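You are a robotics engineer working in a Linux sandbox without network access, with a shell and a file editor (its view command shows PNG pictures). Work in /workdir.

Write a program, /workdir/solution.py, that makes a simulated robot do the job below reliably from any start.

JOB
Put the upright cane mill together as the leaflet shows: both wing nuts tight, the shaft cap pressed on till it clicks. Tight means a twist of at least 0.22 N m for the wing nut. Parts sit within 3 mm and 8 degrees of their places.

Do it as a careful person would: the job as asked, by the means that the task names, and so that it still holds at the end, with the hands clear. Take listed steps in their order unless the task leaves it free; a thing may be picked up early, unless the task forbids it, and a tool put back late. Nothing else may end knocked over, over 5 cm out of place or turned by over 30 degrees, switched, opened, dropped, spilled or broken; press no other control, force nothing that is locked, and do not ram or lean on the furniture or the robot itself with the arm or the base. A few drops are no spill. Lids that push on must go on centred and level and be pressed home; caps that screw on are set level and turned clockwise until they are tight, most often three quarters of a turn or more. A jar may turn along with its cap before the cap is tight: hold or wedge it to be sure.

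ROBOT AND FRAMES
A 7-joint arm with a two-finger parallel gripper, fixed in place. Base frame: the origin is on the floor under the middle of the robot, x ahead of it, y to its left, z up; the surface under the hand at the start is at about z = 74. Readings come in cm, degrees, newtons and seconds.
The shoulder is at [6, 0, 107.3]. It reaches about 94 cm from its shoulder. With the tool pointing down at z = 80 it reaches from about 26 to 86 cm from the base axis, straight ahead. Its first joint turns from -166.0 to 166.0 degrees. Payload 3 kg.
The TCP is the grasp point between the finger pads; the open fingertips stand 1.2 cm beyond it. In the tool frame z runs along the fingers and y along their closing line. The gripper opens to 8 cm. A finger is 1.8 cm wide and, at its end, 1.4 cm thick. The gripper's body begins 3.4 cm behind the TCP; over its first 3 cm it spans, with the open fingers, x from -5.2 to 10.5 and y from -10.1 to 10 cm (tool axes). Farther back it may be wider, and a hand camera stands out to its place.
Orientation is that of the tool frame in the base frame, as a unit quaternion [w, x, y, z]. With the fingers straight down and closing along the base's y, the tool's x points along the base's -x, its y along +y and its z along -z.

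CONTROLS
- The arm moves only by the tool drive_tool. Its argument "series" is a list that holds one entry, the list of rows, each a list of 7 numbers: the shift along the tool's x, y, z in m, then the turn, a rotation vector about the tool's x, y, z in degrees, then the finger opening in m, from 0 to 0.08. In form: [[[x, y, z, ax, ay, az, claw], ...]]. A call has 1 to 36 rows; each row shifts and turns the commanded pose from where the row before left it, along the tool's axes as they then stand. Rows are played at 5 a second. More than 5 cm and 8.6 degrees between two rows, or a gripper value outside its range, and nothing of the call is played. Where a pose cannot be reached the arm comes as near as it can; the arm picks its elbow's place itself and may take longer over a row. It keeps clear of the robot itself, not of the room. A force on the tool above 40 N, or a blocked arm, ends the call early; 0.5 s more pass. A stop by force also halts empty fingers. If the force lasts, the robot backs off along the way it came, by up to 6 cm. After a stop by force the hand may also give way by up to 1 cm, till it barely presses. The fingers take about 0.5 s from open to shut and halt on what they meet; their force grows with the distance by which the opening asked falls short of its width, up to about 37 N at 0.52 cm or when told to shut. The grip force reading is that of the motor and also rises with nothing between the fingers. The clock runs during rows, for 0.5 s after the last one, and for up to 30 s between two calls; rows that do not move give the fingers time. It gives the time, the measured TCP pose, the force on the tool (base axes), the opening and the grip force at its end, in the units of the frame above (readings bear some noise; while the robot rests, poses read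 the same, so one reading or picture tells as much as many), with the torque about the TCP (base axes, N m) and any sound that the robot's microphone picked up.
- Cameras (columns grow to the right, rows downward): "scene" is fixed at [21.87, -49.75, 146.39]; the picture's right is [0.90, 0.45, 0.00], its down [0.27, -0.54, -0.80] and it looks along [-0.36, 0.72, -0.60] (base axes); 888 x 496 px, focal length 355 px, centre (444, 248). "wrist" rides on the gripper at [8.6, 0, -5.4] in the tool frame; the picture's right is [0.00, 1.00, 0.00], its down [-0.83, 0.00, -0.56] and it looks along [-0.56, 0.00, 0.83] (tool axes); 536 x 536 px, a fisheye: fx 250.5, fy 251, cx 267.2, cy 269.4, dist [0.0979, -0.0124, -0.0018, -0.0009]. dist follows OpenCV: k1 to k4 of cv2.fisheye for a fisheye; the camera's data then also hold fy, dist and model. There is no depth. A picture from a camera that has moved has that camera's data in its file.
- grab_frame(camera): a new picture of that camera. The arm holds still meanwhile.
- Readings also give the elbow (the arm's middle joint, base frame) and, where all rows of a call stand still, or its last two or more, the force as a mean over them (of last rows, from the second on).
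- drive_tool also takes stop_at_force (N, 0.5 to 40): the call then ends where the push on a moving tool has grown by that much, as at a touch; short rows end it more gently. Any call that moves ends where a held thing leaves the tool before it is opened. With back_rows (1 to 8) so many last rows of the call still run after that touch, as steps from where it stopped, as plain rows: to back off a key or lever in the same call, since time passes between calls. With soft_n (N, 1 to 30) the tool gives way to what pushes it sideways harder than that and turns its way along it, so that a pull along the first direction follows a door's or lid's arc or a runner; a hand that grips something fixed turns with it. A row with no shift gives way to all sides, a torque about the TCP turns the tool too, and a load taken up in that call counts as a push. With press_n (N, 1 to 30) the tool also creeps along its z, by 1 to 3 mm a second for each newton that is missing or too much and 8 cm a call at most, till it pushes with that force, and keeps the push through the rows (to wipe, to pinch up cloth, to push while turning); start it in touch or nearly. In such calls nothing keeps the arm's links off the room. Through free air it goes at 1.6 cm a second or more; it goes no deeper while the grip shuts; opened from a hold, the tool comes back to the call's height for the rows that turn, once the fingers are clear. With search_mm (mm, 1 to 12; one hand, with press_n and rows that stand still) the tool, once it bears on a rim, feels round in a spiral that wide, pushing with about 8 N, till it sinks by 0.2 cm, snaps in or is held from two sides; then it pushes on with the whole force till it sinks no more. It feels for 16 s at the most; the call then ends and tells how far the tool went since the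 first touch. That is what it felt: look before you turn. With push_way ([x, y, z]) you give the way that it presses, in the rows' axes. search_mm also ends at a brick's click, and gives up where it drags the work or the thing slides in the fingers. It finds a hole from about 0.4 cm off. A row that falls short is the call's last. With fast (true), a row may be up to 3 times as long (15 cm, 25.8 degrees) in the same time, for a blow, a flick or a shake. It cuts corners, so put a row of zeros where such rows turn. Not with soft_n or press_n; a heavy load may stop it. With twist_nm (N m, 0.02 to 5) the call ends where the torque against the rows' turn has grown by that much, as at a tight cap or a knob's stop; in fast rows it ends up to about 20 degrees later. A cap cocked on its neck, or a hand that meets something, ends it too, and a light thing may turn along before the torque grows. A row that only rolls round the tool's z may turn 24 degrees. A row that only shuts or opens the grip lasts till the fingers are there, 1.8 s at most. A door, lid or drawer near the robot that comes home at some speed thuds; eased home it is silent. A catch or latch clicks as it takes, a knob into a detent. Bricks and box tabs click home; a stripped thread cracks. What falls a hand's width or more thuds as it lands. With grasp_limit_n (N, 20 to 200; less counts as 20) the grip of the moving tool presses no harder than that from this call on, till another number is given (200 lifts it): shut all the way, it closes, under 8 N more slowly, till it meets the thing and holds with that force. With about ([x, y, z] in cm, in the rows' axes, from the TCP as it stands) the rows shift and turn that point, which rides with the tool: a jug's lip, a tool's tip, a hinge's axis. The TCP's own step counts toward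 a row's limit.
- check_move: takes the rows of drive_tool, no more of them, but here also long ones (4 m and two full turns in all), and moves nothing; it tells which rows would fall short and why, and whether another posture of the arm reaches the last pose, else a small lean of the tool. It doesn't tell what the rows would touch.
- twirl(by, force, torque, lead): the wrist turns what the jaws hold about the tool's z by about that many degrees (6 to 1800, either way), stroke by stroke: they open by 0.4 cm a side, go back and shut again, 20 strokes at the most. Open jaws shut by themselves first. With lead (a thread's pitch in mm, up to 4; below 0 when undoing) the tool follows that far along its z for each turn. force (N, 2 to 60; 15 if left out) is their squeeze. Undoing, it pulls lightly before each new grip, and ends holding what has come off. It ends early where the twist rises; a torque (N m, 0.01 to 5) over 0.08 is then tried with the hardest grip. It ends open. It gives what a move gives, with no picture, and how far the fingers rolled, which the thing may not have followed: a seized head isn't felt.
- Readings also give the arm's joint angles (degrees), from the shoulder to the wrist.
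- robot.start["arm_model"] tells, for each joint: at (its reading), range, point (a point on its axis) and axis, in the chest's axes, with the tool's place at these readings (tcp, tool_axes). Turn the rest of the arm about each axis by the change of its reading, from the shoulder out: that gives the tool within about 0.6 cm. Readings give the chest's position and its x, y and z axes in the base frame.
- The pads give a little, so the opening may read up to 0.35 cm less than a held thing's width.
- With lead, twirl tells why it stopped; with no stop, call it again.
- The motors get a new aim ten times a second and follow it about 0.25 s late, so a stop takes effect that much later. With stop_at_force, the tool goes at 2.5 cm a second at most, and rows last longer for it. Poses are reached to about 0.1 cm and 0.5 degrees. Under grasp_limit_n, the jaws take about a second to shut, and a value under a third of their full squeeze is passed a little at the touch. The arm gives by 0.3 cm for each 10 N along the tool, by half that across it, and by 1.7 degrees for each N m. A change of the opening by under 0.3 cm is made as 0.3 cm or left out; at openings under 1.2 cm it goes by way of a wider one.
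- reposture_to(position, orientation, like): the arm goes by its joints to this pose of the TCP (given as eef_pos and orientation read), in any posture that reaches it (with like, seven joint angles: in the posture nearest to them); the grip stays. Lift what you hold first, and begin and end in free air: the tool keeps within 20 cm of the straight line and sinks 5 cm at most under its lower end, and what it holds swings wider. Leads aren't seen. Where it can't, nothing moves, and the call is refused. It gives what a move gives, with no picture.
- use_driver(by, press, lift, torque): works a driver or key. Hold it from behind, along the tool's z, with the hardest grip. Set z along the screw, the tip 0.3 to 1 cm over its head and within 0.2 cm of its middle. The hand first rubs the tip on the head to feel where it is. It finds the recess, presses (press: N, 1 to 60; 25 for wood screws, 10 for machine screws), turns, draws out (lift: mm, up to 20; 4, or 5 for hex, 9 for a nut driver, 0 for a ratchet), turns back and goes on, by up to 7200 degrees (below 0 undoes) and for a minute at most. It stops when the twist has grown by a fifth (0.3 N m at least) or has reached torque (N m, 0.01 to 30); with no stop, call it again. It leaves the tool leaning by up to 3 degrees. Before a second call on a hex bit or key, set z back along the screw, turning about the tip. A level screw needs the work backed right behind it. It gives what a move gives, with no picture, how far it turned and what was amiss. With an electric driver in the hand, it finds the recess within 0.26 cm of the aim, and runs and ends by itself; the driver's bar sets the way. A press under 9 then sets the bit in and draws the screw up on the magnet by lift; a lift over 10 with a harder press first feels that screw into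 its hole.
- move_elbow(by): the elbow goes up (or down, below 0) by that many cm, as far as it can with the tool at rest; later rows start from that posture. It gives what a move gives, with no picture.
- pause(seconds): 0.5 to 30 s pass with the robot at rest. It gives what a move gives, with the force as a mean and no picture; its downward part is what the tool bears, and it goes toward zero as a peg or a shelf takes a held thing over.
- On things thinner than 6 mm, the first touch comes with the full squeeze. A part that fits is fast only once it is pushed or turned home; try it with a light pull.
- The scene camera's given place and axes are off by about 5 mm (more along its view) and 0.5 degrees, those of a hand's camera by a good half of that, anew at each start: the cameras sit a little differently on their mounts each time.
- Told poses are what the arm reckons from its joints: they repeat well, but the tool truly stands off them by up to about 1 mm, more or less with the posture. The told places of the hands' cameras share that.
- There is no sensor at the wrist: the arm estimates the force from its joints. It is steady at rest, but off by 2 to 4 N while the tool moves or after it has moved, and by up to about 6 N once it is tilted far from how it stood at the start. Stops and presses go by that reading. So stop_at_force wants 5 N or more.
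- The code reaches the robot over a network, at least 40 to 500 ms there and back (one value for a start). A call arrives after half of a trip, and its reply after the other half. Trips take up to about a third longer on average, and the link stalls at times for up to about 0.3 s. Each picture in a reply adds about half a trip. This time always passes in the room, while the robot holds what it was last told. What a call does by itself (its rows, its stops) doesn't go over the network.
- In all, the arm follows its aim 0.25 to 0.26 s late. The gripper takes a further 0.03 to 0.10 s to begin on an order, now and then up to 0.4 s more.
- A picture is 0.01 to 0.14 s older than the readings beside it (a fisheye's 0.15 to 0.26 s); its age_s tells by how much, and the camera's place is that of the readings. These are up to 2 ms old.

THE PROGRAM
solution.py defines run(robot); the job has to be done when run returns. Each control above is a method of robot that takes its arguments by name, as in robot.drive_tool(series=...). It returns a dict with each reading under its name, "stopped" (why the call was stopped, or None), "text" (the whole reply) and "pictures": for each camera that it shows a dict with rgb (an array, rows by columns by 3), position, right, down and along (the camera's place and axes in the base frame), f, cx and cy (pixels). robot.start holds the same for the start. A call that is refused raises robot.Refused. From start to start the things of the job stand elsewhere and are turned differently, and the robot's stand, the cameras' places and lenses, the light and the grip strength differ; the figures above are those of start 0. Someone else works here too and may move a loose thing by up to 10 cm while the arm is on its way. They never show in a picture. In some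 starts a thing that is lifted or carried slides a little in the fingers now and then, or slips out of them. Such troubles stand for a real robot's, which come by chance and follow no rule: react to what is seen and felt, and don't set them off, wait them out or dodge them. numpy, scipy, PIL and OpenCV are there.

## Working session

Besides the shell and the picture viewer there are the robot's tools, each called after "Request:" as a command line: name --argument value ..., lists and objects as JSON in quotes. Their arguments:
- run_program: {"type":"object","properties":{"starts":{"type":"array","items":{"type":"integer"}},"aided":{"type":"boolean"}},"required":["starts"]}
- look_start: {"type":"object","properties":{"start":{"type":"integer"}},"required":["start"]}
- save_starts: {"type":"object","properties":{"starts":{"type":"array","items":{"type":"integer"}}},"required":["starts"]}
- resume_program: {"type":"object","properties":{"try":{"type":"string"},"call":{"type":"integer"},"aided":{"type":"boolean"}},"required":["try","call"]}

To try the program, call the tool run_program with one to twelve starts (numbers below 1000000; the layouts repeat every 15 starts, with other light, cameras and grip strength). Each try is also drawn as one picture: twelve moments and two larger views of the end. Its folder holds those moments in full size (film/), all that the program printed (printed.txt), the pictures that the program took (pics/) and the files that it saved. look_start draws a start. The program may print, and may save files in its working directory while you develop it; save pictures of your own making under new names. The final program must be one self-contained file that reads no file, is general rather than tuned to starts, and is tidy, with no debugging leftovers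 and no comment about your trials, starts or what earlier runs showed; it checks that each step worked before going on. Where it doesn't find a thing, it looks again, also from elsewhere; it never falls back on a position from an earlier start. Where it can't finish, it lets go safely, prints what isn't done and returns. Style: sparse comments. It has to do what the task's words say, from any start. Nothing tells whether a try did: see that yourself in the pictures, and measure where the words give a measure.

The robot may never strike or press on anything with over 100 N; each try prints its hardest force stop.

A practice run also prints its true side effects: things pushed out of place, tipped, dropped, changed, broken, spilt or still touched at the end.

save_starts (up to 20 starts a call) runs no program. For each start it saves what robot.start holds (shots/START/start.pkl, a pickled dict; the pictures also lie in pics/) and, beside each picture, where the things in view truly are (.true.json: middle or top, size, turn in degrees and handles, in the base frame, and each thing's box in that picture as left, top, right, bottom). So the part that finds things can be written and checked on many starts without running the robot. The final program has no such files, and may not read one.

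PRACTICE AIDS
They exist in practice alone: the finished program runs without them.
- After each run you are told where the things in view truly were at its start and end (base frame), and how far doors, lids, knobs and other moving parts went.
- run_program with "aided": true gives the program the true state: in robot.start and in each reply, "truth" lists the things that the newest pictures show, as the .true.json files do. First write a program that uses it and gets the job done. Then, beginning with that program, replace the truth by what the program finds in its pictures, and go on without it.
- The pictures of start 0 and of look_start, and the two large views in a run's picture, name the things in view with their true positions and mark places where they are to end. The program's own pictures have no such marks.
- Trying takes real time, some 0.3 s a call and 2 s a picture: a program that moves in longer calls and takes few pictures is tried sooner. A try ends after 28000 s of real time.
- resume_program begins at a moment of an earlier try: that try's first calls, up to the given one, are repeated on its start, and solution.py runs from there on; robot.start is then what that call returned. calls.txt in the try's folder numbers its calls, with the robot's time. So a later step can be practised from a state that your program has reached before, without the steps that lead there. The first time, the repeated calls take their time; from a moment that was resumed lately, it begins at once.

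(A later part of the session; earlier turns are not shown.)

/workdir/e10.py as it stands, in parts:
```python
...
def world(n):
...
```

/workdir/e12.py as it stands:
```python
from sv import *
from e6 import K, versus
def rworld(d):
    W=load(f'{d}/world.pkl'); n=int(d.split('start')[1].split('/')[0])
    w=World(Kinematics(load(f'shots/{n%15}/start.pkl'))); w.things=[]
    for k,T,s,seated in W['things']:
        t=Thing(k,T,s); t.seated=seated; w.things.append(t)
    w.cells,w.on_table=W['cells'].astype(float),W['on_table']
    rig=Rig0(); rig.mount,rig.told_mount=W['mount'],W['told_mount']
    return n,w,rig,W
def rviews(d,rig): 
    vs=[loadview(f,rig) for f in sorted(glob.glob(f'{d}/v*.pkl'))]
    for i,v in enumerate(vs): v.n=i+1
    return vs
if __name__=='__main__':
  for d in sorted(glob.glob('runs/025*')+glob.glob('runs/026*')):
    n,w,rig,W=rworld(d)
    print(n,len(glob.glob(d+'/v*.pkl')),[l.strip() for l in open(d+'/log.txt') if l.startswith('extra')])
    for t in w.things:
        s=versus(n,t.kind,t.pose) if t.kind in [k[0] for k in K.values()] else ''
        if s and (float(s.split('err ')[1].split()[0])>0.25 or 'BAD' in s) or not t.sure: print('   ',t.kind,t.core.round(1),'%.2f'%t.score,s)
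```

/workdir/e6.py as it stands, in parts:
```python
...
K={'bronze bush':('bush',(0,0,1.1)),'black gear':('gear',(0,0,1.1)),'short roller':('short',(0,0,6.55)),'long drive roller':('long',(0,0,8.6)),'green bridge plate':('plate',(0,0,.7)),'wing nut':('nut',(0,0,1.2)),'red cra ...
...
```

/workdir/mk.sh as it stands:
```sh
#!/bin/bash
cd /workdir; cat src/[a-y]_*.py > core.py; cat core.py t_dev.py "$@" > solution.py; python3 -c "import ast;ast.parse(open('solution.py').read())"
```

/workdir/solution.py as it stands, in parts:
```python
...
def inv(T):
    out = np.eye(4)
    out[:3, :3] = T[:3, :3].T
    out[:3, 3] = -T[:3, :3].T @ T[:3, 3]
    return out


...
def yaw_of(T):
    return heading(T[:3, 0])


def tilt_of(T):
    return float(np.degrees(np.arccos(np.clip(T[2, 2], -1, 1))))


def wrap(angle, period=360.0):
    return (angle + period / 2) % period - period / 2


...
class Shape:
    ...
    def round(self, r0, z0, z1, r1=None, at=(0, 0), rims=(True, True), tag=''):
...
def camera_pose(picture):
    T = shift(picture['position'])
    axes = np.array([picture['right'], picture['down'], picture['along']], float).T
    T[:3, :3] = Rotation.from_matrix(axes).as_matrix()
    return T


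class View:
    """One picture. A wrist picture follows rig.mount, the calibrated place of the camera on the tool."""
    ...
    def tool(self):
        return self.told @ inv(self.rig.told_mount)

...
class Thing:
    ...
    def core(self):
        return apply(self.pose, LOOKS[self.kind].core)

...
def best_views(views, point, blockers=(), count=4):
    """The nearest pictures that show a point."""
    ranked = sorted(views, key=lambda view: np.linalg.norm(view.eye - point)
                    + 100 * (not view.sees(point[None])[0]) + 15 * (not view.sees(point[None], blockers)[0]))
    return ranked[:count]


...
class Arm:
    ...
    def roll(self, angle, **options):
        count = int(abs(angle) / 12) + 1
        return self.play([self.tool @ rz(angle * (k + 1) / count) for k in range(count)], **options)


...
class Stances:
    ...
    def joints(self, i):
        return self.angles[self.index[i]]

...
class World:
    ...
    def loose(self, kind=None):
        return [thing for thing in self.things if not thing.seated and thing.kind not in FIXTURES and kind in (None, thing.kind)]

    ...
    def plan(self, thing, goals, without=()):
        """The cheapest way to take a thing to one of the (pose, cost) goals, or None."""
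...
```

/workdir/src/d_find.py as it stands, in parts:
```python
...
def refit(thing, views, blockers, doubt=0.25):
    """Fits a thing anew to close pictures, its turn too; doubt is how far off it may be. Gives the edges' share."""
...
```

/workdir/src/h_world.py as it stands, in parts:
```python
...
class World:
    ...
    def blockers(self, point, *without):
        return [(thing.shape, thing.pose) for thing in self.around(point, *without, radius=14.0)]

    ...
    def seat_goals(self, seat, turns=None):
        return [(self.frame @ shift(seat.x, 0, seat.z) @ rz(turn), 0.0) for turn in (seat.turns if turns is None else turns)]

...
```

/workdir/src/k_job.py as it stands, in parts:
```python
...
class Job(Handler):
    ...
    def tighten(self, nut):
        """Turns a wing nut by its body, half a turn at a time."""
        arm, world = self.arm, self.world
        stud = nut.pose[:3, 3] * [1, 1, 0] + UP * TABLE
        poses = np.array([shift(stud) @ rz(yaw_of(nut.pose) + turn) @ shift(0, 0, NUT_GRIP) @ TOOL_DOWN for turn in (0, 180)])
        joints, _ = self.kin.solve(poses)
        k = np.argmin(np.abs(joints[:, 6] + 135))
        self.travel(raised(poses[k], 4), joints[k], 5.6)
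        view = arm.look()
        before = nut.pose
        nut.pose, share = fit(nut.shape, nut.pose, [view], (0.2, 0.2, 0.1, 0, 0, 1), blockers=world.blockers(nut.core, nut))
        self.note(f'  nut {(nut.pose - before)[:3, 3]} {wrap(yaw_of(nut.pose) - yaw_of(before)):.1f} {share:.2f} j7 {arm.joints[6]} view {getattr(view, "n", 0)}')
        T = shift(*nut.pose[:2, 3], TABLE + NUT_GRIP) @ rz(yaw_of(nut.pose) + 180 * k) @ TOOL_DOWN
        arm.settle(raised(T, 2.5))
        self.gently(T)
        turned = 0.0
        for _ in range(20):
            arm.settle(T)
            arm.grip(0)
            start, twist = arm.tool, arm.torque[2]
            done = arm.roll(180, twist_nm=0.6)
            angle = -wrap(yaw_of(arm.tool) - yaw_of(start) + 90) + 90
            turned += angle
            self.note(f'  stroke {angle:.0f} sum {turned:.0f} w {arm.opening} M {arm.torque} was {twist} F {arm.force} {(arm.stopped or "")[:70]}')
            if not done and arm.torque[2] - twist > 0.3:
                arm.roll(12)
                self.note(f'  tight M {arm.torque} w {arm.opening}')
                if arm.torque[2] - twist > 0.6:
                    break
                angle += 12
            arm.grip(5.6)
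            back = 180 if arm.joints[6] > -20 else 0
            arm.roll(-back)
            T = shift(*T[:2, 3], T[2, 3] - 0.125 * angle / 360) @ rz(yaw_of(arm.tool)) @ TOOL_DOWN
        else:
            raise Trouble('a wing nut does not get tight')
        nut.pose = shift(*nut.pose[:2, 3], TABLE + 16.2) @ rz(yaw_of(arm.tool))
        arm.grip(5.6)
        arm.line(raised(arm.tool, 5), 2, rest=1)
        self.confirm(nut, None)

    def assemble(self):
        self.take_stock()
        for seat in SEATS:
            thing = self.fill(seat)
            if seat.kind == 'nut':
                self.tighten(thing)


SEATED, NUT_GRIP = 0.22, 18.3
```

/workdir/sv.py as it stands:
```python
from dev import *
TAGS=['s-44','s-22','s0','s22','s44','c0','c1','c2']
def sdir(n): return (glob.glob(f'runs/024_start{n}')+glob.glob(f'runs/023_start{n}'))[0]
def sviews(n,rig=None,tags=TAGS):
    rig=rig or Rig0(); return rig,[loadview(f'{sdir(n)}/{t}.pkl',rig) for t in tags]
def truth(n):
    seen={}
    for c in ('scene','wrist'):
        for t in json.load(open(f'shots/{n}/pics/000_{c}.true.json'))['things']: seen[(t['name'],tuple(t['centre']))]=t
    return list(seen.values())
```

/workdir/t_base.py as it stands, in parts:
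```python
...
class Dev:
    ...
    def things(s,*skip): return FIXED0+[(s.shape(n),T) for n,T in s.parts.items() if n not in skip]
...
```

```bash
cd /workdir && for r in 016 017 018 019 021; do echo "== $r"; sed -n '/^def run/,$p' runs/${r}_start0/solution.py | grep -v known | cut -c1-220 | head -24; head -7 runs/${r}_start0/printed.txt | cut -c1-170; done 2>&1 | head -130
```

```text
== 016
def run(robot):
    d=Dev(robot); done(d,'nut0'); a=d.arm
    N=P(49.1,45.53,90.95,-105.8); S=SHAPES['nut']
    T=min([N@hold([0,0,2.1],0,t) for t in (90,270)],key=lambda T:np.linalg.norm(rotvec(inv(a.tool)@T)))
    a.line(raised(T,1),2); a.settle(raised(T,1)); a.line(T,1); a.say('at')
    for k in range(3):
        r=robot.twirl(by=360,force=30,torque=0.3,lead=1.25); a.read(r); a.say('twirl'); print(r['t'],r['text'][r['text'].find('chest axes'):][70:])
        a.claw=a.opening; v=a.look(f'w{k}')
at p [49.11 45.46 93.35] tilt 0.4 F [-1.5 -0.9 -2.5] M [-0.08 -0.28 -0.03] w 5.64 | 
twirl p [49.11 45.55 93.24] tilt 0.3 F [-0.6 -0.2 -0.9] M [-0.02  0.    0.13] w 6.46 | 
459.4 s rolled: 360.0
strokes: 3
twirl p [49.13 45.49 93.1 ] tilt 0.5 F [-1.1  0.8 -1.2] M [-0.28 -0.01  0.31] w 6.46 | 
489.1 s rolled: 360.0
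strokes: 3
== 017
def run(robot):
    d=Dev(robot); done(d,'nut0'); a=d.arm
    N=P(49.1,45.53,90.95,-105.8); S=SHAPES['nut']
    T=min([N@hold([0,0,2.1],0,t) for t in (90,270)],key=lambda T:np.linalg.norm(rotvec(inv(a.tool)@T)))
    a.line(raised(T,1),2); a.settle(raised(T,1)); a.line(T,1); a.say('at')
    def extra(): return a.text[a.text.find('chest axes'):].split('\n',1)[-1] if a.text.count('\n')>12 else ''
    for k in range(18):
        a.grip(0); z=a.tool[2,3]; w=a.opening; T0=a.tool
        ok=a.play([shift(0,0,-0.0625*t)@T0@rz(180*t) for t in np.arange(1,10)/9],twist_nm=0.3)
        turned=-wrap(yaw_of(a.tool)-yaw_of(T0)+90)+90
        print(k,'w',w,a.opening,'z %.2f turned %.0f'%(a.tool[2,3],turned),a.force,a.torque,a.stopped or '', 'SOUND' if 'sound' in a.text else '')
        if not ok: break
        T1=a.tool
        a.play([T1],5.8); T=raised(T,-0.0625)
        a.play([T@rz(180*(1-t)) for t in np.arange(1,10)/9])
    print(a.text)
    a.look('w0')
    a.read(robot.pause(seconds=1)); print(a.text)
at p [49.1  45.45 93.33] tilt 0.4 F [-1.6 -0.5 -2.3] M [-0.12 -0.3   0.  ] w 5.64 | 
0 w 4.25 4.25 z 93.36 turned 180 [-0.6  1.8  1.1] [-0.48 -0.13  0.19]  
1 w 4.25 4.25 z 93.25 turned 180 [ 2.4  3.  -0.3] [-0.08 -0.03  0.15]  
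2 w 4.25 4.25 z 93.16 turned 180 [ 1.7 -0.5 -0.2] [-0.1   0.08  0.13]  
3 w 4.25 4.25 z 93.05 turned 180 [ 3.   2.9 -2.5] [-0.3  -0.03  0.13]  
4 w 4.25 4.25 z 93.07 turned 180 [5.8 1.2 0.8] [-0.26 -0.06  0.  ]  
5 w 4.25 4.25 z 92.97 turned 180 [10.6  2.4 -1.4] [-0.39 -0.09  0.12]  
== 018
def run(robot):
    d=Dev(robot); done(d,'nut0'); a=d.arm
    N=P(49.1,45.53,90.95,-105.8); S=SHAPES['nut']
    T=min([N@hold([0,0,2.1],0,t) for t in (90,270)],key=lambda T:np.linalg.norm(rotvec(inv(a.tool)@T)))
    a.line(raised(T,1),2); a.settle(raised(T,1)); a.line(T,1); a.say('at')
    def rows(R,**k):
        r=robot.drive_tool(series=[R],**k); a.read(r); return r
    y0=yaw_of(a.tool)
    for k in range(18):
        r=rows([[0,0,0,0,0,0,0]]+[[0,0,0,0,0,22.5,0]]*8+[[0,0,0,0,0,0,0.056]]+[[0,0,0,0,0,-22.5,0.056]]*8+[[0,0,0.000625,0,0,0,0.056]],twist_nm=0.3)
        print(k,r['t'],'w',a.opening,'z %.2f turned %.0f'%(a.tool[2,3],-wrap(yaw_of(a.tool)-y0+90)+90),a.force,a.torque,a.stopped or '', 'SOUND' if 'sound' in a.text else '')
        if a.stopped: break
    print(a.text)
    a.look('w0')
    a.read(robot.pause(seconds=1)); print(a.text)
    for k in range(10):
        r=rows([[0,0,0,0,0,3,0]]+[[0,0,0,0,0,0,0]]*3)
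        print(k,'w',a.opening,'turned %.1f'%(-wrap(yaw_of(a.tool)-y0+90)+90),a.force,a.torque,a.stopped or '', a.text[a.text.find('sound'):][:80] if 'sound' in a.text else '')
    print(a.text)
at p [49.1  45.45 93.33] tilt 0.4 F [-1.6 -0.5 -2.3] M [-0.12 -0.3   0.  ] w 5.64 | 
0 446.2 w 5.54 z 93.34 turned -0 [-0.2  1.4 -1.5] [-0.28  0.04  0.3 ] stopped in row 19: the torque grew by the amount asked; the commanded pose is now the measured one 
t: 446.2
eef_pos: [49.1, 45.46, 93.34]
orientation: [-0.002, 0.991, -0.137, 0.001]
contact_force: [-0.2, 1.4, -1.5]
torque: [-0.28, 0.04, 0.3]
== 019
def run(robot):
    d=Dev(robot); done(d,'nut0'); a=d.arm
    N=P(49.1,45.53,90.95,-105.8); S=SHAPES['nut']
    T=min([N@hold([0,0,2.1],0,t) for t in (90,270)],key=lambda T:np.linalg.norm(rotvec(inv(a.tool)@T)))
    a.line(raised(T,1),2); a.settle(raised(T,1)); a.line(T,1); a.say('at')
    def rows(R,**k):
        r=robot.drive_tool(series=[R],**k); a.read(r); return r
    def snd(): return a.text[a.text.find('sound'):][:80].replace('\n',' ') if 'sound' in a.text else ''
    y0=yaw_of(a.tool)
    def rep(k,r): print(k,r['t'],'w',a.opening,'z %.2f turned %.1f'%(a.tool[2,3],-wrap(yaw_of(a.tool)-y0+90)+90),a.force,a.torque,(a.stopped or '')[:30], snd())
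    for k in range(18):
        if k<7:
            r=rows([[0,0,0,0,0,0,0]]+[[0,0,0,0,0,22.5,0]]*8+[[0,0,0,0,0,0,0]]+[[0,0,0,0,0,0,0.056]]+[[0,0,0,0,0,-22.5,0.056]]*8+[[0,0,0.000625,0,0,0,0.056]]); rep(k,r)
        else:
            r=rows([[0,0,0,0,0,0,0]]+[[0,0,0,0,0,22.5,0]]*8,twist_nm=0.5); rep(k,r)
            if a.stopped: break
            r=rows([[0,0,0,0,0,0,0.056]]+[[0,0,0,0,0,-22.5,0.056]]*8+[[0,0,0.000625,0,0,0,0.056]])
        if k in (3,6): a.look(f'k{k}')
    a.look('w0')
    for k in range(14):
        r=rows([[0,0,0,0,0,2,0]]+[[0,0,0,0,0,0,0]]*1); rep(k,r)
    a.look('w1')
at p [49.1  45.45 93.33] tilt 0.4 F [-1.6 -0.5 -2.3] M [-0.12 -0.3   0.  ] w 5.64 | 
0 444.2 w 5.54 z 93.32 turned 0.0 [ 0.5  1.  -0.8] [-0.14 -0.06  0.12]  
1 449.2 w 5.54 z 93.28 turned -0.1 [ 0.   0.  -1.5] [-0.1   0.08  0.03]  
2 454.2 w 5.54 z 93.22 turned -0.1 [-0.5 -0.2 -0.3] [-0.14 -0.02  0.01]  
3 459.0 w 5.54 z 93.19 turned -0.1 [-1.5 -1.1 -1.8] [-0.02 -0.09  0.15]  
4 464.3 w 5.54 z 93.07 turned -0.1 [ 0.8 -0.1 -0.9] [0.   0.   0.14]  
5 469.2 w 5.54 z 93.05 turned -0.1 [-1.3  1.4 -1.3] [-0.39 -0.16  0.17]  
== 021
def run(robot):
    d=Dev(robot); a=d.arm
    def rows(R,**k):
        r=robot.drive_tool(series=[R],**k); a.read(r); return r
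    y0=yaw_of(a.tool); S=SHAPES['nut']; N=P(49.1,45.55,90.22,-105.8)
    def rep(k,r): print(k,'w',a.opening,'turned %.1f'%(-wrap(yaw_of(a.tool)-y0+90)+90),a.force,a.torque[2],r['finger_force'],snd() or '',end=' ')
    def nut(tag):
        v=a.look(tag); res=[fit(S,shift(49.1,45.55,90.22)@rz(y),[v],(0.1,0.1,0.1,0,0,1),reaches=(4,2,1.5)) for y in range(-220,-95,10)]
        N,sh=max(res,key=lambda r:r[1]); print('nut %.1f %.2f'%(yaw_of(N),sh))
    rows([[0,0,0,0,0,19,0.056]]*5+[[0,0,(a.tool[2,3]-92.0)/100,0,0,0,0.056]]+[[0,0,0,0,0,0,0]])
    for k in range(24):
        r=rows([[0,0,0,0,0,3,0]]*2); rep(95+6*k+6,r)
        if k%3==2: nut(f'b{k}')
        else: print()
101 w 1.6 turned 101.0 [ 0.8 -0.6 -0.2] 0.33 36.9  
107 w 1.56 turned 107.0 [-1.1 -1.   2.1] 0.18 37.7  
113 w 1.53 turned 113.3 [-1.2 -1.3  2.4] 0.01 36.9  nut -115.8 0.46
119 w 1.5 turned 119.3 [-2.9 -0.5  1.4] -0.06 36.8  
125 w 1.5 turned 125.1 [-1.4  1.   0.9] 0.28 36.5  
131 w 1.5 turned 130.9 [-1.6  1.   4. ] 0.25 37.1  nut -122.1 0.42
137 w 1.5 turned 136.6 [-1.   0.8  2.8] 0.41 37.2  
```

```bash
cd /workdir && python3 - <<'EOF'
s=open('src/k_job.py').read()
s=s.replace("k = np.argmin(np.abs(joints[:, 6] + 135))","k = np.argmin(np.abs(joints[:, 6] + 90))").replace("5.6","5.4").replace("0.22, 18.3","0.22, 18.6")
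s=s.replace('''            done = arm.roll(180, twist_nm=0.6)
            angle = -wrap(yaw_of(arm.tool) - yaw_of(start) + 90) + 90
''','''            done = arm.roll(max(45 - arm.joints[6], 30), twist_nm=0.6)
            angle = -wrap(yaw_of(arm.tool) - yaw_of(start) + 150) + 150
''')
s=s.replace('''            back = 180 if arm.joints[6] > -20 else 0
            arm.roll(-back)
''','''            if arm.joints[6] > 0:
                arm.roll(-180)
''')
open('src/k_job.py','w').write(s)
EOF
cat > t_dev.py <<'EOF'


# ---- dev harness
import pickle, time, traceback
np.set_printoptions(precision=2, suppress=True, linewidth=200)
LOG = open('log.txt', 'w')
class DevArm(Arm):
    n = 0; t = 0; calls = 0
    def read(s, reply):
        Arm.read(s, reply); s.t = reply['t']; s.calls += 1
        if 'heard' in s.text or s.stopped and 'changed by as much' not in s.stopped and 'torque grew' not in s.stopped:
            print('%4.0f    ! %s %s' % (s.t, s.stopped or '', [l for l in s.text.split('\n') if 'heard' in l]), s.tool[:3, 3], s.force, s.opening, file=LOG, flush=True)
    def look(s):
        picture = s.robot.grab_frame(camera='wrist')['pictures']['wrist']; s.calls += 1
        s.mounts.append(inv(s.tool) @ camera_pose(picture))
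        d = dict(picture); d['grip'] = s.opening; d['mount'] = s.mount; d['told_mount'] = s.told_mount; s.n += 1
        w = s.job.world
        d['things'] = [(t.kind, t.pose, t.score, t.seated) for t in w.things]; d['joints'] = s.joints; d['call'] = s.calls - 1
        d['held'] = s.job.held and (w.things.index(s.job.held), s.job.grip)
        pickle.dump(d, open('v%03d.pkl' % s.n, 'wb'))
        v = View(picture, s, s.opening); v.n = s.n
        return v
def dump(job, name):
    w = job.world
    pickle.dump(dict(things=[(t.kind, t.pose, t.score, t.seated) for t in w.things], cells=w.cells.astype(np.float32), on_table=w.on_table,
                     mount=job.arm.mount, told_mount=job.arm.told_mount, tone=job.tone, bearing=job.bearing, kin=job.kin.__dict__), open(name + '.pkl', 'wb'))
class DevJob(Job):
    troubles = 0
    def note(s, text):
        s.troubles += text.startswith('TROUBLE')
        print('%4.0f %s' % (s.arm.t, text), file=LOG, flush=True)
    def take_stock(s):
        Job.take_stock(s); dump(s, 'world')
        for t in s.world.things: s.note('%s %s %.0f %.0f %.2f' % (t.kind, t.core, yaw_of(t.pose), tilt_of(t.pose), t.score))
def run(robot):
    arm = DevArm(robot, robot.start); job = arm.job = DevJob(robot, arm); t0 = time.process_time(); end = 'ok'
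    try:
        job.assemble()
    except Exception as e:
        end = repr(e); job.note(traceback.format_exc())
    print(end, '| seated', sum(t.seated for t in job.world.things), 'troubles', job.troubles, 'pics', arm.n, 'cpu %.0f' % (time.process_time() - t0))
EOF
./mk.sh && python3 -m pyflakes solution.py 2>/dev/null | head; cat > e16.py <<'EOF'
from e12 import *
import time
d='runs/026_start8'; n,w,rig,W=rworld(d); vs=rviews(d,rig)
for t in w.loose():
    t0=time.time(); P=t.pose; bl=w.blockers(t.core,t); sh=refit(t,best_views(vs,t.core,bl),bl,0.2)
    tr=[u for u in truth(n) if K[u['name']][0]==t.kind and np.linalg.norm(np.array(u['centre'][:2])-t.core[:2])<2]
    t1=time.time(); seat=[s for s in SEATS if s.kind==t.kind][0]; m=w.plan(t,w.seat_goals(seat))
    print(t.kind,t.level,(t.pose-P)[:3,3].round(2),'%.2f'%sh,'%.0f'%yaw_of(t.pose),tr and tr[0]['yaw'],'%.1fs %.1fs'%(t1-t0,time.time()-t1),m and round(m.cost,1))
EOF
python3 e16.py
```

```text
crank True [ 0.   -0.01  0.  ] 0.57 -93 -93.0 0.7s 1.1s 0.8
plate True [-0.03  0.01  0.  ] 0.75 91 91.0 0.6s 0.4s 1.1
gear True [-0.01 -0.01  0.  ] 0.61 162 -146.0 0.7s 0.2s 0.4
gear True [-0.06  0.03  0.  ] 0.59 54 -126.0 0.8s 0.2s 0.0
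gear True [-0.03  0.03  0.  ] 0.58 -20 -19.0 0.7s 0.3s 0.4
bush True [-0.01 -0.    0.  ] 0.68 -180 -122.0 0.4s 0.7s 1.0
bush True [-0.05 -0.    0.  ] 0.61 33 173.0 0.5s 0.7s 1.3
bush True [-0.02 -0.01  0.  ] 0.67 12 180.0 0.4s 0.7s 0.9
bush True [-0. -0.  0.] 0.66 -99 124.0 0.3s 0.7s 0.9
bush True [-0.01  0.    0.  ] 0.65 -133 -28.0 0.3s 0.7s 1.0
bush True [ 0.01 -0.01  0.  ] 0.64 -13 12.0 0.3s 0.7s 0.9
cap True [ 0.01 -0.    0.  ] 0.71 57 [] 0.2s 0.3s 0.0
short True [-0.09 -0.02  0.  ] 0.41 46 -12.0 0.6s 0.2s 0.2
short True [-0.03 -0.03  0.  ] 0.44 -6 -68.0 0.6s 0.2s 0.2
long True [-0.  0.  0.] 0.46 9 -111.0 0.5s 0.2s 0.5
nut True [-0.02 -0.    0.  ] 0.56 -86 -87.0 0.4s 0.1s 1.4
nut True [-0.25 -0.13  0.  ] 0.41 8 7.0 0.4s 0.1s None
```

Request:
run_program --starts '[15,20,24,26]'

```text
start 15: the program ran to its end; ended at 814 s after 421 calls; force stops 0; side effects: none; picture: runs/027_start15/film.png
truly, at the start (base frame, cm): bronze bush middle [50.0, 19.4, 75.1], turned 155.0 degrees; bronze bush middle [54.4, 37.8, 75.1], turned -163.0 degrees; bronze bush middle [47.4, 36.8, 75.1], turned 148.0 degrees; bronze bush middle [63.4, 36.5, 75.1], turned -157.0 degrees; bronze bush middle [39.3, 24.0, 75.1], turned 60.0 degrees; bronze bush middle [61.7, 48.5, 75.1], turned -165.0 degrees; short roller middle [8.0, 56.7, 80.5], turned -68.0 degrees; black gear middle [79.6, 32.8, 75.1], turned 66.0 degrees; long drive roller middle [6.5, 85.0, 82.6], turned -46.0 degrees; black gear middle [53.7, 26.0, 75.1], turned -114.0 degrees; short roller middle [31.1, 82.5, 80.5], turned -112.0 degrees; black gear middle [69.0, 23.0, 75.1], turned 21.0 degrees; green bridge plate middle [35.0, 37.9, 74.7], turned -46.0 degrees; red crank middle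 [10.2, 66.2, 81.4], turned -45.0 degrees; wing nut middle [46.5, 64.8, 74.7], turned -139.0 degrees; wing nut middle [58.9, 18.0, 74.7], turned -138.0 degrees
truly, at the end (base frame, cm): bronze bush middle [41.0, 53.8, 89.9], turned -8.0 degrees; bronze bush middle [37.4, 57.4, 89.9], turned 167.0 degrees; bronze bush middle [44.6, 50.1, 89.9], turned 0.0 degrees; short roller middle [37.3, 57.3, 84.9], turned 80.0 degrees; black gear middle [44.7, 50.1, 87.5], turned -162.0 degrees; long drive roller middle [41.0, 53.8, 87.0], turned 75.0 degrees; black gear middle [41.0, 53.8, 87.5], turned -45.0 degrees; short roller middle [44.7, 50.1, 84.9], turned -41.0 degrees; black gear middle [37.4, 57.3, 87.5], turned -161.0 degrees; green bridge plate middle [41.0, 53.8, 89.5], turned -45.0 degrees; red crank middle [10.2, 66.2, 81.4], turned -45.0 degrees; wing nut middle [46.5, 64.8, 74.7], turned -139.0 degrees; wing nut middle [49.1, 45.6, 91.4], turned 107.0 degrees; black shaft cap middle [66.9, 7.7, 75.0], turned 175.0 degrees; leaflet middle [63.6, 74.3, 87.3], turned -42.0 degrees
Trouble('no nut can be reached') | seated 14 troubles 0 pics 77 cpu 97

start 20: the program ran to its end; ended at 1428 s after 549 calls; force stops 0; side effects: none; picture: runs/027_start20/film.png
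truly, at the start (base frame, cm): bronze bush middle [49.1, 44.5, 75.1], turned -68.0 degrees; bronze bush middle [59.8, 44.5, 75.1], turned 72.0 degrees; bronze bush middle [64.8, 26.9, 75.1], turned -158.0 degrees; bronze bush middle [45.1, 23.0, 75.1], turned 177.0 degrees; bronze bush middle [55.2, 36.1, 75.1], turned -40.0 degrees; bronze bush middle [43.2, 30.8, 75.1], turned -54.0 degrees; short roller middle [17.3, 58.0, 80.5], turned -133.0 degrees; black gear middle [67.3, 49.0, 75.1], turned 42.0 degrees; long drive roller middle [-8.8, 65.6, 82.6], turned 138.0 degrees; black gear middle [52.7, 17.4, 75.1], turned -153.0 degrees; short roller middle [20.7, 80.1, 80.5], turned 103.0 degrees; black gear middle [48.6, 56.6, 75.1], turned 170.0 degrees; green bridge plate middle [18.1, 43.4, 74.7], turned -41.0 degrees; red crank middle [-0.4, 69.7, 81.4], turned -45.0 degrees; wing nut middle [35.5, 31.9, 74.7], turned -36.0 degrees; wing nut middle [35.3, 22.2, 74.7], turned 126.0 degrees
truly, at the end (base frame, cm): bronze bush middle [49.1, 44.5, 75.1], turned -68.0 degrees; bronze bush middle [64.8, 26.9, 75.1], turned -158.0 degrees; bronze bush middle [45.1, 23.0, 75.1], turned 177.0 degrees; short roller middle [26.7, 60.9, 84.9], turned -162.0 degrees; black gear middle [26.8, 60.9, 87.5], turned 19.0 degrees; long drive roller middle [30.4, 57.3, 87.0], turned 75.0 degrees; black gear middle [30.3, 57.3, 87.5], turned -45.0 degrees; short roller middle [33.9, 53.7, 84.9], turned -159.0 degrees; black gear middle [33.9, 53.7, 87.5], turned -161.0 degrees; green bridge plate middle [18.1, 43.4, 74.7], turned -41.0 degrees; red crank middle [-0.4, 69.7, 81.4], turned -45.0 degrees; wing nut middle [35.5, 31.9, 74.7], turned -36.0 degrees; wing nut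 middle [35.3, 22.2, 74.7], turned 126.0 degrees; black shaft cap middle [41.8, 41.6, 75.0], turned -26.0 degrees
Trouble('a plate could not be put in') | seated 9 troubles 6 pics 221 cpu 342

start 24: the program ran to its end; ended at 634 s after 261 calls; force stops 0; side effects: yd roller1 is still touched; picture: runs/027_start24/film.png
truly, at the start (base frame, cm): bronze bush middle [64.8, -5.7, 75.1], turned -107.0 degrees; bronze bush middle [70.9, 0.8, 75.1], turned -43.0 degrees; bronze bush middle [50.2, -8.2, 75.1], turned 5.0 degrees; bronze bush middle [58.7, -21.1, 75.1], turned 86.0 degrees; bronze bush middle [71.7, -15.4, 75.1], turned 75.0 degrees; bronze bush middle [79.5, 22.9, 75.1], turned -125.0 degrees; short roller middle [85.5, 33.7, 80.5], turned -56.0 degrees; black gear middle [57.8, -13.2, 75.1], turned 59.0 degrees; long drive roller middle [50.2, 47.0, 82.6], turned -138.0 degrees; black gear middle [71.6, -7.1, 75.1], turned 10.0 degrees; short roller middle [60.7, 29.9, 80.5], turned 2.0 degrees; black gear middle [81.1, -9.8, 75.1], turned -74.0 degrees; green bridge plate middle [50.9, 19.4, 74.7], turned -87.0 degrees; red crank middle [62.6, 52.8, 81.4], turned -74.0 degrees; wing nut middle [73.8, -23.5, 74.7], turned 46.0 degrees; wing nut middle [87.5, -20.0, 74.7], turned -100.0 degrees
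truly, at the end (base frame, cm): bronze bush middle [70.9, 0.8, 75.1], turned -43.0 degrees; bronze bush middle [50.2, -8.2, 75.1], turned 5.0 degrees; bronze bush middle [72.0, 13.9, 79.3], turned 158.0 degrees; bronze bush middle [79.5, 22.9, 75.1], turned -125.0 degrees; short roller middle [64.5, -27.2, 81.8], turned 62.0 degrees; black gear middle [57.8, -13.2, 75.1], turned 59.0 degrees; long drive roller middle [72.0, 19.1, 87.0], turned 92.0 degrees; black gear middle [71.6, -7.1, 75.1], turned 10.0 degrees; short roller middle [71.9, 24.1, 84.9], turned -24.0 degrees; black gear middle [81.1, -9.8, 75.1], turned -74.0 degrees; green bridge plate middle [50.9, 19.4, 74.7], turned -87.0 degrees; red crank middle [62.6, 52.8, 81.4], turned -74.0 degrees; wing nut middle [73.8, -23.5, 74.7], turned 46.0 degrees; wing nut middle [87.5, -20.0, 74.7], turned -100.0 degrees; black shaft cap middle [57.9, 16.6, 75.0], turned -157.0 degrees
Trouble('the arm fell short of its goal') | seated 5 troubles 2 pics 95 cpu 172

start 26: the program ran to its end; ended at 975 s after 481 calls; force stops 0; side effects: none; picture: runs/027_start26/film.png
truly, at the start (base frame, cm): bronze bush middle [29.4, 26.6, 75.1], turned 1.0 degrees; bronze bush middle [53.2, 8.6, 75.1], turned 63.0 degrees; bronze bush middle [40.3, 21.0, 75.1], turned 111.0 degrees; bronze bush middle [50.4, 48.2, 75.1], turned 116.0 degrees; bronze bush middle [59.4, 48.3, 75.1], turned 179.0 degrees; bronze bush middle [69.6, 13.4, 75.1], turned -73.0 degrees; short roller middle [2.9, 56.0, 80.5], turned -49.0 degrees; black gear middle [52.8, 27.5, 75.1], turned -113.0 degrees; long drive roller middle [11.7, 46.4, 82.6], turned 102.0 degrees; black gear middle [84.1, 22.0, 75.1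], turned 163.0 degrees; short roller middle [34.6, 68.3, 80.5], turned 151.0 degrees; black gear middle [59.4, 19.2, 75.1], turned 74.0 degrees; green bridge plate middle [30.0, 37.1, 74.7], turned 143.0 degrees; red crank middle [10.2, 59.1, 81.4], turned -45.0 degrees; wing nut middle [69.4, 27.3, 74.7], turned -106.0 degrees; wing nut middle [85.0, 32.9, 74.7], turned 164.0 degrees
truly, at the end (base frame, cm): bronze bush middle [44.6, 43.0, 89.9], turned -95.0 degrees; bronze bush middle [41.0, 46.6, 89.9], turned -116.0 degrees; bronze bush middle [37.4, 50.3, 89.9], turned -153.0 degrees; short roller middle [44.6, 43.0, 84.9], turned 79.0 degrees; black gear middle [37.3, 50.3, 87.5], turned -161.0 degrees; long drive roller middle [41.0, 46.6, 87.0], turned 75.0 degrees; black gear middle [44.6, 43.0, 87.5], turned 20.0 degrees; short roller middle [37.3, 50.3, 84.9], turned 79.0 degrees; black gear middle [41.0, 46.6, 87.5], turned -45.0 degrees; green bridge plate middle [41.0, 46.6, 89.5], turned -45.0 degrees; red crank middle [10.2, 59.1, 81.4], turned -45.0 degrees; wing nut middle [49.2, 38.5, 91.5], turned 64.0 degrees; black shaft cap middle [46.2, 13.6, 75.0], turned -8.0 degrees; leaflet middle [64.1, 67.9, 87.3], turned -45.0 degrees; roller block middle [14.9, 62.9, 76.8], turned -45.0 degrees
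Trouble('a wing nut does not get tight') | seated 14 troubles 1 pics 92 cpu 114
```

```bash
cd /workdir && tail -n +21 runs/027_start15/log.txt | cut -c1-150 | awk 'NR<=46 || NR>=122'
```

```text
  96 bush 0 from [63.5 36.5 75.3]
 119   seen bush moved [ 0.03 -0.03  0.  ] turn [0. 0. 0.] share 0.66 colour 0.77
 119   plan cost 0.9 tilt 0>0 [32. 48. -0. 94. -0. 38. 72.]
 122   close [-0.01 -0.    0.  ] [0. 0. 0.] 0.65
 126   grip 2.93 for 2.96 off [-0.02  0.07 -0.  ]
 133   in hand [-0.02 -0.    0.01] [ 0.02 -1.18 -0.  ] 0.49/0.48 w 2.93 view 20
 133   aim [-0.04 -0.02] dz 0.03 share 0.56
 136   lowered [ 0.1  -0.03 -0.08] F [ 0.5 -0.8  3. ] 
 139   confirm [-0.02 -0.01  0.  ] 0.0 0.47 dz -0.00 0.46 view 21
 139 bush -5.1 from [61.8 48.5 75.3]
 154   seen bush moved [-0.13 -0.05  0.  ] turn [0. 0. 0.] share 0.68 colour 0.22
 154   plan cost 1.0 tilt 10>10 [  41.   65.    0.   58.    0.   67. -179.]
 158   close [-0.01 -0.03  0.  ] [0. 0. 0.] 0.59
 163   grip 2.88 for 2.96 off [-0.03  0.04 -0.  ]
 169   in hand [ 0.03 -0.   -0.05] [ 0.04  0.56 -0.  ] 0.67/0.65 w 2.88 view 24
 169   aim [0.04 0.03] dz 0.01 share 0.61
 174   lowered [-0.03 -0.02  1.19] F [ 1.  -0.1 -0.1] stopped in row 3: the force on the tool changed by as much a
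 174   stuck view 25
 192   felt: the tool went since the first touch: [-0.06, -0.05, -0.02]
 193   lowered [-0.01 -0.01 -0.02] F [0.7 3.7 6.5] 
 197   confirm [ 0.02 -0.01 -0.  ] 0.0 0.59 dz -0.01 0.59 view 26
 197 bush 5.1 from [50.  19.5 75.3]
 208   seen bush moved [0.07 0.03 0.  ] turn [0. 0. 0.] share 0.64 colour 0.93
 208   plan cost 1.0 tilt 10>10 [ 24.  27.   0. 132.   0.  31.   1.]
 211   close [-0.   -0.02  0.  ] [0. 0. 0.] 0.57
 214   grip 2.83 for 2.96 off [-0.    0.03  0.04]
 221   in hand [0.03 0.   0.  ] [-0.03 -1.17 -0.  ] 0.47/0.46 w 2.83 view 29
 221   aim [-0.02  0.03] dz 0.03 share 0.51
 224   lowered [ 0.02 -0.   -0.04] F [0.9 1.8 2.2] 
 226   confirm [ 0.07 -0.03  0.  ] 0.0 0.52 dz -0.15 0.57 view 30
 226 long 0 from [ 6.5 85.  78.9]
 232   seen long moved [ 0.02 -0.01  0.  ] turn [ 0.   0.  -4.1] share 0.58 colour 0.43
 232   plan cost 0.8 tilt 20>20 [ 88.  62.   1.  54.   7.  44. -20.]
 236   close [-0.    0.01  0.  ] [0. 0. 0.] 0.53
 239   grip 1.08 for 1.1 off [0.01 0.02 0.02]
 247   in hand [ 0.05  0.   -0.06] [-0.05 -0.12 -0.14] 0.52/0.54 w 1.08 view 33
 247   aim [-0.02  0.04] dz -0.00 share 0.64
 252   lowered [ 0.09  0.01 -0.03] F [ 2.5  0.3 -2.4] 
 255   confirm [ 0.   -0.03  0.  ] 0.1 0.54 dz 0.07 0.55 view 34
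 255 short -5.1 from [ 8.  56.8 78.9]
 265   seen short moved [0.06 0.01 0.  ] turn [0.  0.  1.1] share 0.50 colour 0.76
 265   plan cost 0.2 tilt 0>0 [ 88.  24.  -0. 123.  -0.  32.  66.]
 269   close [ 0.01 -0.    0.  ] [0. 0. 0.] 0.45
 272   grip 1.58 for 1.55 off [ 0.03  0.02 -0.08]
 281   in hand [ 0.08 -0.   -0.1 ] [ 0.16 -0.18  0.15] 0.67/0.68 w 1.58 view 37
 281   aim [-0.11 -0.01] dz 0.00 share 0.55
 553   felt: the tool went since the first touch: [-0.16, 0.13, -0.05]
 554   lowered [-0.04  0.04 -0.08] F [ 1.8  0.  -0.2] 
 557   confirm [ 0.13 -0.03 -0.  ] 0.0 0.58 dz -0.09 0.60 view 71
 557 nut 11.5 from [58.9 18.  74.7]
 562   seen nut moved [-0.04  0.04  0.  ] turn [-0.    0.    0.03] share 0.52 colour 0.57
 562   plan cost 0.5 tilt 38>79 [ 37.  36. -13. 121. -69.  31. -41.]
 565   close [0.01 0.   0.  ] [-0.   -0.    0.04] 0.53
 568   grip 4.25 for 4.3 off [ 0.02  0.02 -0.03]
 576   in hand [ 0.08  0.02 -0.03] [-0.02 -3.3  -0.39] 0.59/0.60 w 4.25 view 74
 576   aim [ 0.02 -0.05] dz 0.01 share 0.63
 579   lowered [0.01 0.07 0.09] F [-0.8 -1.4  2.4] 
 582   confirm [ 0.02  0.01 -0.  ] -0.6 0.51 dz -0.00 0.51 view 75
 587   nut [-0.01  0.09  0.01] -1.6 0.52 j7 -114.7 view 76
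 598   stroke 157 sum 157 w 1.63 M [ 0.12 -0.06  0.07] was -0.06 F [ 3.9  1.4 -0.7] 
 611    ! stopped in row 4: the held thing left the tool; the commanded pose is now the measured one [] [49.16 45.57 92.58] [1.6 1.7 1.7] 1.58
 611   stroke 73 sum 231 w 1.58 M [-0.07  0.    0.  ] was -0.09 F [1.6 1.7 1.7] stopped in row 4: the held thing left the tool; the commanded pose is 
 624   stroke 30 sum 261 w 1.61 M [-0.08  0.07 -0.09] was -0.06 F [ 0.3 -0.4  0.1] 
 636   stroke 30 sum 291 w 1.58 M [-0.1  -0.01 -0.01] was -0.09 F [ 0.  -0.4  0.9] 
 652   stroke 253 sum 544 w 4.22 M [ 0.06  0.36 -0.05] was 0.24 F [ 1.6 -1.1  1. ] 
 667   stroke 254 sum 798 w 1.61 M [ 0.03  0.01 -0.04] was 0.07 F [1.2 0.4 1.8] 
 682   stroke 253 sum 1051 w 1.51 M [-0.13  0.24  0.  ] was -0.11 F [2.  1.2 0.8] 
 696   stroke 254 sum 1305 w 4.25 M [0.02 0.07 0.05] was 0.0 F [0.2 2.9 0. ] 
 710   stroke 254 sum 1559 w 1.51 M [-0.13 -0.2  -0.11] was -0.07 F [ 0.8  5.  -0.2] 
 724   stroke 254 sum 1812 w 1.51 M [ 0.11  0.01 -0.12] was -0.15 F [0.5 2.4 2.4] 
 738   stroke 254 sum 2066 w 4.25 M [-0.05  0.01 -0.06] was 0.0 F [1.4 2.  0.5] 
 754   stroke 30 sum 2096 w 4.25 M [-0.09  0.09 -0.03] was 0.16 F [ 3.1 -1.  -0.7] 
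 766   stroke 30 sum 2126 w 4.25 M [ 0.05  0.04 -0.22] was -0.04 F [ 0.3 -2.8 -0.4] 
 782   stroke 189 sum 2315 w 1.49 M [-0.01  0.03 -0.16] was -0.14 F [ 1.5 -1.3  0.8] stopped in row 12: the torque grew by the amount asked; the comma
 795   stroke 21 sum 2336 w 1.56 M [-0.1   0.34  0.28] was 0.2 F [-0.5 -0.2  0.9] stopped in row 2: the torque grew by the amount asked; the commanded
 810   stroke 5 sum 2342 w 1.56 M [-0.11  0.    0.34] was 0.03 F [ 0.4 -0.9  2. ] stopped in row 2: the torque grew by the amount asked; the commanded
 811   tight M [0.12 0.04 1.23] w 1.73
 813   confirm [-0.04 -0.02  0.  ] 0.2 0.26 dz 0.06 0.24 view 77
 813 Traceback (most recent call last):
  File "solution.py", line 1974, in run
    job.assemble()
    ~~~~~~~~~~~~^^
  File "solution.py", line 1931, in assemble
    thing = self.fill(seat)
  File "solution.py", line 1858, in fill
    raise Trouble(f'no {seat.kind} can be reached')
<run_path>.Trouble: no nut can be reached
```

```bash
cd /workdir && tail -n +21 runs/027_start15/log.txt | cut -c1-130 | awk 'NR>46 && NR<122' | grep -E "from|lowered|felt|aim|hand" ; echo; tail -n +21 runs/027_start20/log.txt | grep -vE "close|confirm|plan cost| aim " | cut -c1-150 | awk '/plate 0 from/{f=1} f' | head -30
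```

```text
 288   lowered [ 0.05 -0.01  0.03] F [1.3 0.2 2.2] 
 292 short 5.1 from [31.1 82.6 78.9]
 313   in hand [ 0.03  0.   -0.04] [ 0.02 -1.03 -0.26] 0.46/0.45 w 1.58 view 41
 313   aim [ 0.04 -0.01] dz 0.00 share 0.59
 316   lowered [ 0.04  0.1  -0.01] F [ 1.1 -0.3 -3.1] 
 319 gear 0 from [53.7 25.9 75.1]
 341   in hand [ 0.02  0.   -0.02] [-0.03 -0.    0.03] 0.66/0.66 w 2.57 view 45
 341   aim [0.08 0.03] dz -0.00 share 0.67
 348   lowered [-0.03  0.04  0.04] F [ 1.8 -3.7  3. ] 
 351 gear -5.1 from [69.  22.9 75.1]
 376   in hand [-0.07  0.    0.02] [ 0.01  1.22 -0.17] 0.37/0.38 w 2.59 view 49
 376   aim [-0.04 -0.04] dz 0.01 share 0.51
 383   lowered [-0.01  0.03  0.04] F [ 2.5 -0.6  3.4] 
 386 gear 5.1 from [79.6 32.8 75.1]
 410   in hand [-0.02  0.    0.01] [-0.06  0.1   0.29] 0.46/0.47 w 2.59 view 53
 410   aim [ 0.05 -0.01] dz 0.00 share 0.53
 418   lowered [ 0.04 -0.   -0.01] F [ 3.1 -0.4  2.3] 
 420 plate 0 from [35.  37.9 74.7]
 438   in hand [-0.16  0.    0.06] [-0.01  0.19 -0.05] 0.70/0.71 w 4.61 view 57
 438   aim [0. 0.] dz 0.00 share 0.00
 444   lowered [ 0.04 -0.04 -0.02] F [ 1.6 -0.3 -3. ] 
 447 bush 0 from [54.4 37.8 75.3]
 476   in hand [0.05 0.   0.01] [ 0.   -2.35  0.  ] 0.61/0.65 w 2.88 view 61
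 476   aim [ 0.   -0.01] dz 0.01 share 0.66
 485   lowered [-0.04 -0.05 -0.04] F [ 1.7 -0.7  3.4] 
 488 bush -5.1 from [47.4 36.8 75.3]
 509   in hand [-0.06  0.    0.07] [ 0.21 -0.97 -0.27] 0.47/0.54 w 2.93 view 65
 509   aim [-0.01  0.03] dz -0.02 share 0.69
 515   lowered [ 0.02  0.09 -0.1 ] F [-0.5 -0.3  2.2] 
 518 bush 5.1 from [39.3 23.9 75.3]
 538   in hand [ 0.05 -0.   -0.03] [-0.11 -1.48  0.  ] 0.59/0.59 w 2.86 view 69
 538   aim [ 0.04 -0.03] dz -0.02 share 0.68
 545   lowered [-0.04  0.07  1.07] F [-0.3 -1.6 -1.1] stopped in row 7: the force on the tool changed by as much a
 553    ! stopped in row 2: it sank and bears again, or is held from two sides; the commanded pose is now the measured one [] [44.

 414 plate 0 from [18.1 43.5 74.7]
 423   seen plate moved [ 0.04 -0.01  0.  ] turn [ 0.    0.   -0.05] share 0.58 colour 0.05
 423 looking for the plate near [18.2 43.5 74.7]
 438   16.0 (array([18.1, 43.5, 74.7]), 0, np.float32(1.47))
 447   seen plate moved [ 0.   -0.05  0.  ] turn [ 0.    0.   -0.06] share 0.60 colour 0.04
 447 looking for the plate near [18.1 43.5 74.7]
 461   16.0 (array([18.1, 43.6, 74.7]), 0, np.float32(1.47))
 470   seen plate moved [ 0.03 -0.09  0.  ] turn [ 0.    0.   -0.07] share 0.55 colour 0.04
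 470 looking for the plate near [18.1 43.5 74.7]
 484   16.0 (array([18.1, 43.6, 74.7]), 0, np.float32(1.46))
 494   seen plate moved [ 0.05 -0.06  0.  ] turn [ 0.    0.   -0.05] share 0.59 colour 0.08
 494 looking for the plate near [18.2 43.5 74.7]
 508   16.0 (array([18.1, 43.5, 74.7]), 0, np.float32(1.46))
 517   seen plate moved [ 0.03 -0.06  0.  ] turn [ 0.   0.  -0.1] share 0.59 colour 0.05
 517 looking for the plate near [18.2 43.5 74.7]
 531   16.0 (array([18.1, 43.6, 74.7]), 0, np.float32(1.47))
 541   seen plate moved [ 0.06 -0.07  0.  ] turn [ 0.    0.   -0.07] share 0.56 colour 0.03
 541 looking for the plate near [18.2 43.5 74.7]
 555   16.0 (array([18.1, 43.6, 74.7]), 0, np.float32(1.48))
 565   seen plate moved [ 0.03 -0.09  0.  ] turn [ 0.    0.   -0.05] share 0.59 colour 0.06
 565 looking for the plate near [18.2 43.5 74.7]
 579   16.0 (array([18.2, 43.5, 74.7]), 0, np.float32(1.48))
 579 TROUBLE the plate does not hold still in the pictures | None
 586 plate 0 from [18.2 43.5 74.7]
 592   seen plate moved [ 0.01 -0.09  0.  ] turn [ 0.    0.   -0.02] share 0.59 colour 0.08
 592 looking for the plate near [18.2 43.5 74.7]
 606   16.0 (array([18.1, 43.6, 74.7]), 0, np.float32(1.47))
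 615   seen plate moved [ 0.04 -0.08  0.  ] turn [ 0.    0.   -0.04] share 0.60 colour 0.04
 615 looking for the plate near [18.2 43.5 74.7]
 629   16.0 (array([18.1, 43.6, 74.7]), 0, np.float32(1.47))
```

```bash
cd /workdir && tail -n +21 runs/027_start24/log.txt | cut -c1-170 | awk '/short 5.1 from/{f=1} f' | head -50; grep -n "TROUBLE\|looking\| ! " runs/027_start26/log.txt runs/027_start20/log.txt | cut -c1-200 | head -20
```

```text
 602 short 5.1 from [85.3 33.5 79.2]
 608   seen short moved [ 0.16 -0.03  0.  ] turn [ 0.    0.   -0.83] share 0.49 colour 0.52
 608   plan cost 1.1 tilt 20>20 [  22.   70.    1.   46.    3.   44. -190.]
 611   close [-0.04  0.    0.  ] [0. 0. 0.] 0.43
 614   grip 1.56 for 1.55 off [-0.02 -0.05  0.01]
 628 TROUBLE the arm fell short of its goal | None
 634 Traceback (most recent call last):
  File "solution.py", line 1863, in fill
    self.insert(move, seat)
    ~~~~~~~~~~~^^^^^^^^^^^^
  File "solution.py", line 1814, in insert
    move, view = self.carry(move, seat.entry + 1.5)
                 ~~~~~~~~~~^^^^^^^^^^^^^^^^^^^^^^^^
  File "solution.py", line 1752, in carry
    self.travel(T, move.to_joints)
    ~~~~~~~~~~~^^^^^^^^^^^^^^^^^^^
  File "solution.py", line 1476, in travel
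    raise Trouble('the arm fell short of its goal')
<run_path>.Trouble: the arm fell short of its goal

During handling of the above exception, another exception occurred:

Traceback (most recent call last):
  File "solution.py", line 1974, in run
    job.assemble()
    ~~~~~~~~~~~~^^
  File "solution.py", line 1931, in assemble
    thing = self.fill(seat)
  File "solution.py", line 1869, in fill
    self.recover(thing)
    ~~~~~~~~~~~~^^^^^^^
  File "solution.py", line 1883, in recover
    self.put_down(move)
    ~~~~~~~~~~~~~^^^^^^
  File "solution.py", line 1781, in put_down
    move, _ = self.carry(move, 2.0)
              ~~~~~~~~~~^^^^^^^^^^^
  File "solution.py", line 1752, in carry
    self.travel(T, move.to_joints)
    ~~~~~~~~~~~^^^^^^^^^^^^^^^^^^^
  File "solution.py", line 1476, in travel
    raise Trouble('the arm fell short of its goal')
<run_path>.Trouble: the arm fell short of its goal

runs/027_start26/log.txt:29: 236    ! stopped in row 2: it sank and bears again, or is held from two sides; the commanded pose is now the measured one [] [41.   46.56 80.86] [-0.6 -1.5  0.3] 2.85
runs/027_start26/log.txt:37: 252 TROUBLE the fingers met something above the bush | stopped in row 2: the force on the tool changed by as much as was asked; the commanded pose now lies on the row's li
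runs/027_start20/log.txt:30: 136    ! stopped in row 2: it sank and bears again, or is held from two sides; the commanded pose is now the measured one [] [30.38 57.32 80.94] [-0.1 -1.8  0.2] 2.9
runs/027_start20/log.txt:112: 423 looking for the plate near [18.2 43.5 74.7]
runs/027_start20/log.txt:115: 447 looking for the plate near [18.1 43.5 74.7]
runs/027_start20/log.txt:118: 470 looking for the plate near [18.1 43.5 74.7]
runs/027_start20/log.txt:121: 494 looking for the plate near [18.2 43.5 74.7]
runs/027_start20/log.txt:124: 517 looking for the plate near [18.2 43.5 74.7]
runs/027_start20/log.txt:127: 541 looking for the plate near [18.2 43.5 74.7]
runs/027_start20/log.txt:130: 565 looking for the plate near [18.2 43.5 74.7]
runs/027_start20/log.txt:132: 579 TROUBLE the plate does not hold still in the pictures | None
runs/027_start20/log.txt:135: 592 looking for the plate near [18.2 43.5 74.7]
runs/027_start20/log.txt:138: 615 looking for the plate near [18.2 43.5 74.7]
runs/027_start20/log.txt:141: 638 looking for the plate near [18.2 43.5 74.7]
runs/027_start20/log.txt:144: 661 looking for the plate near [18.2 43.5 74.7]
runs/027_start20/log.txt:147: 685 looking for the plate near [18.1 43.5 74.7]
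runs/027_start20/log.txt:150: 708 looking for the plate near [18.2 43.5 74.7]
runs/027_start20/log.txt:153: 732 looking for the plate near [18.2 43.5 74.7]
runs/027_start20/log.txt:155: 746 TROUBLE the plate does not hold still in the pictures | None
runs/027_start20/log.txt:158: 759 looking for the plate near [18.2 43.5 74.7]
```

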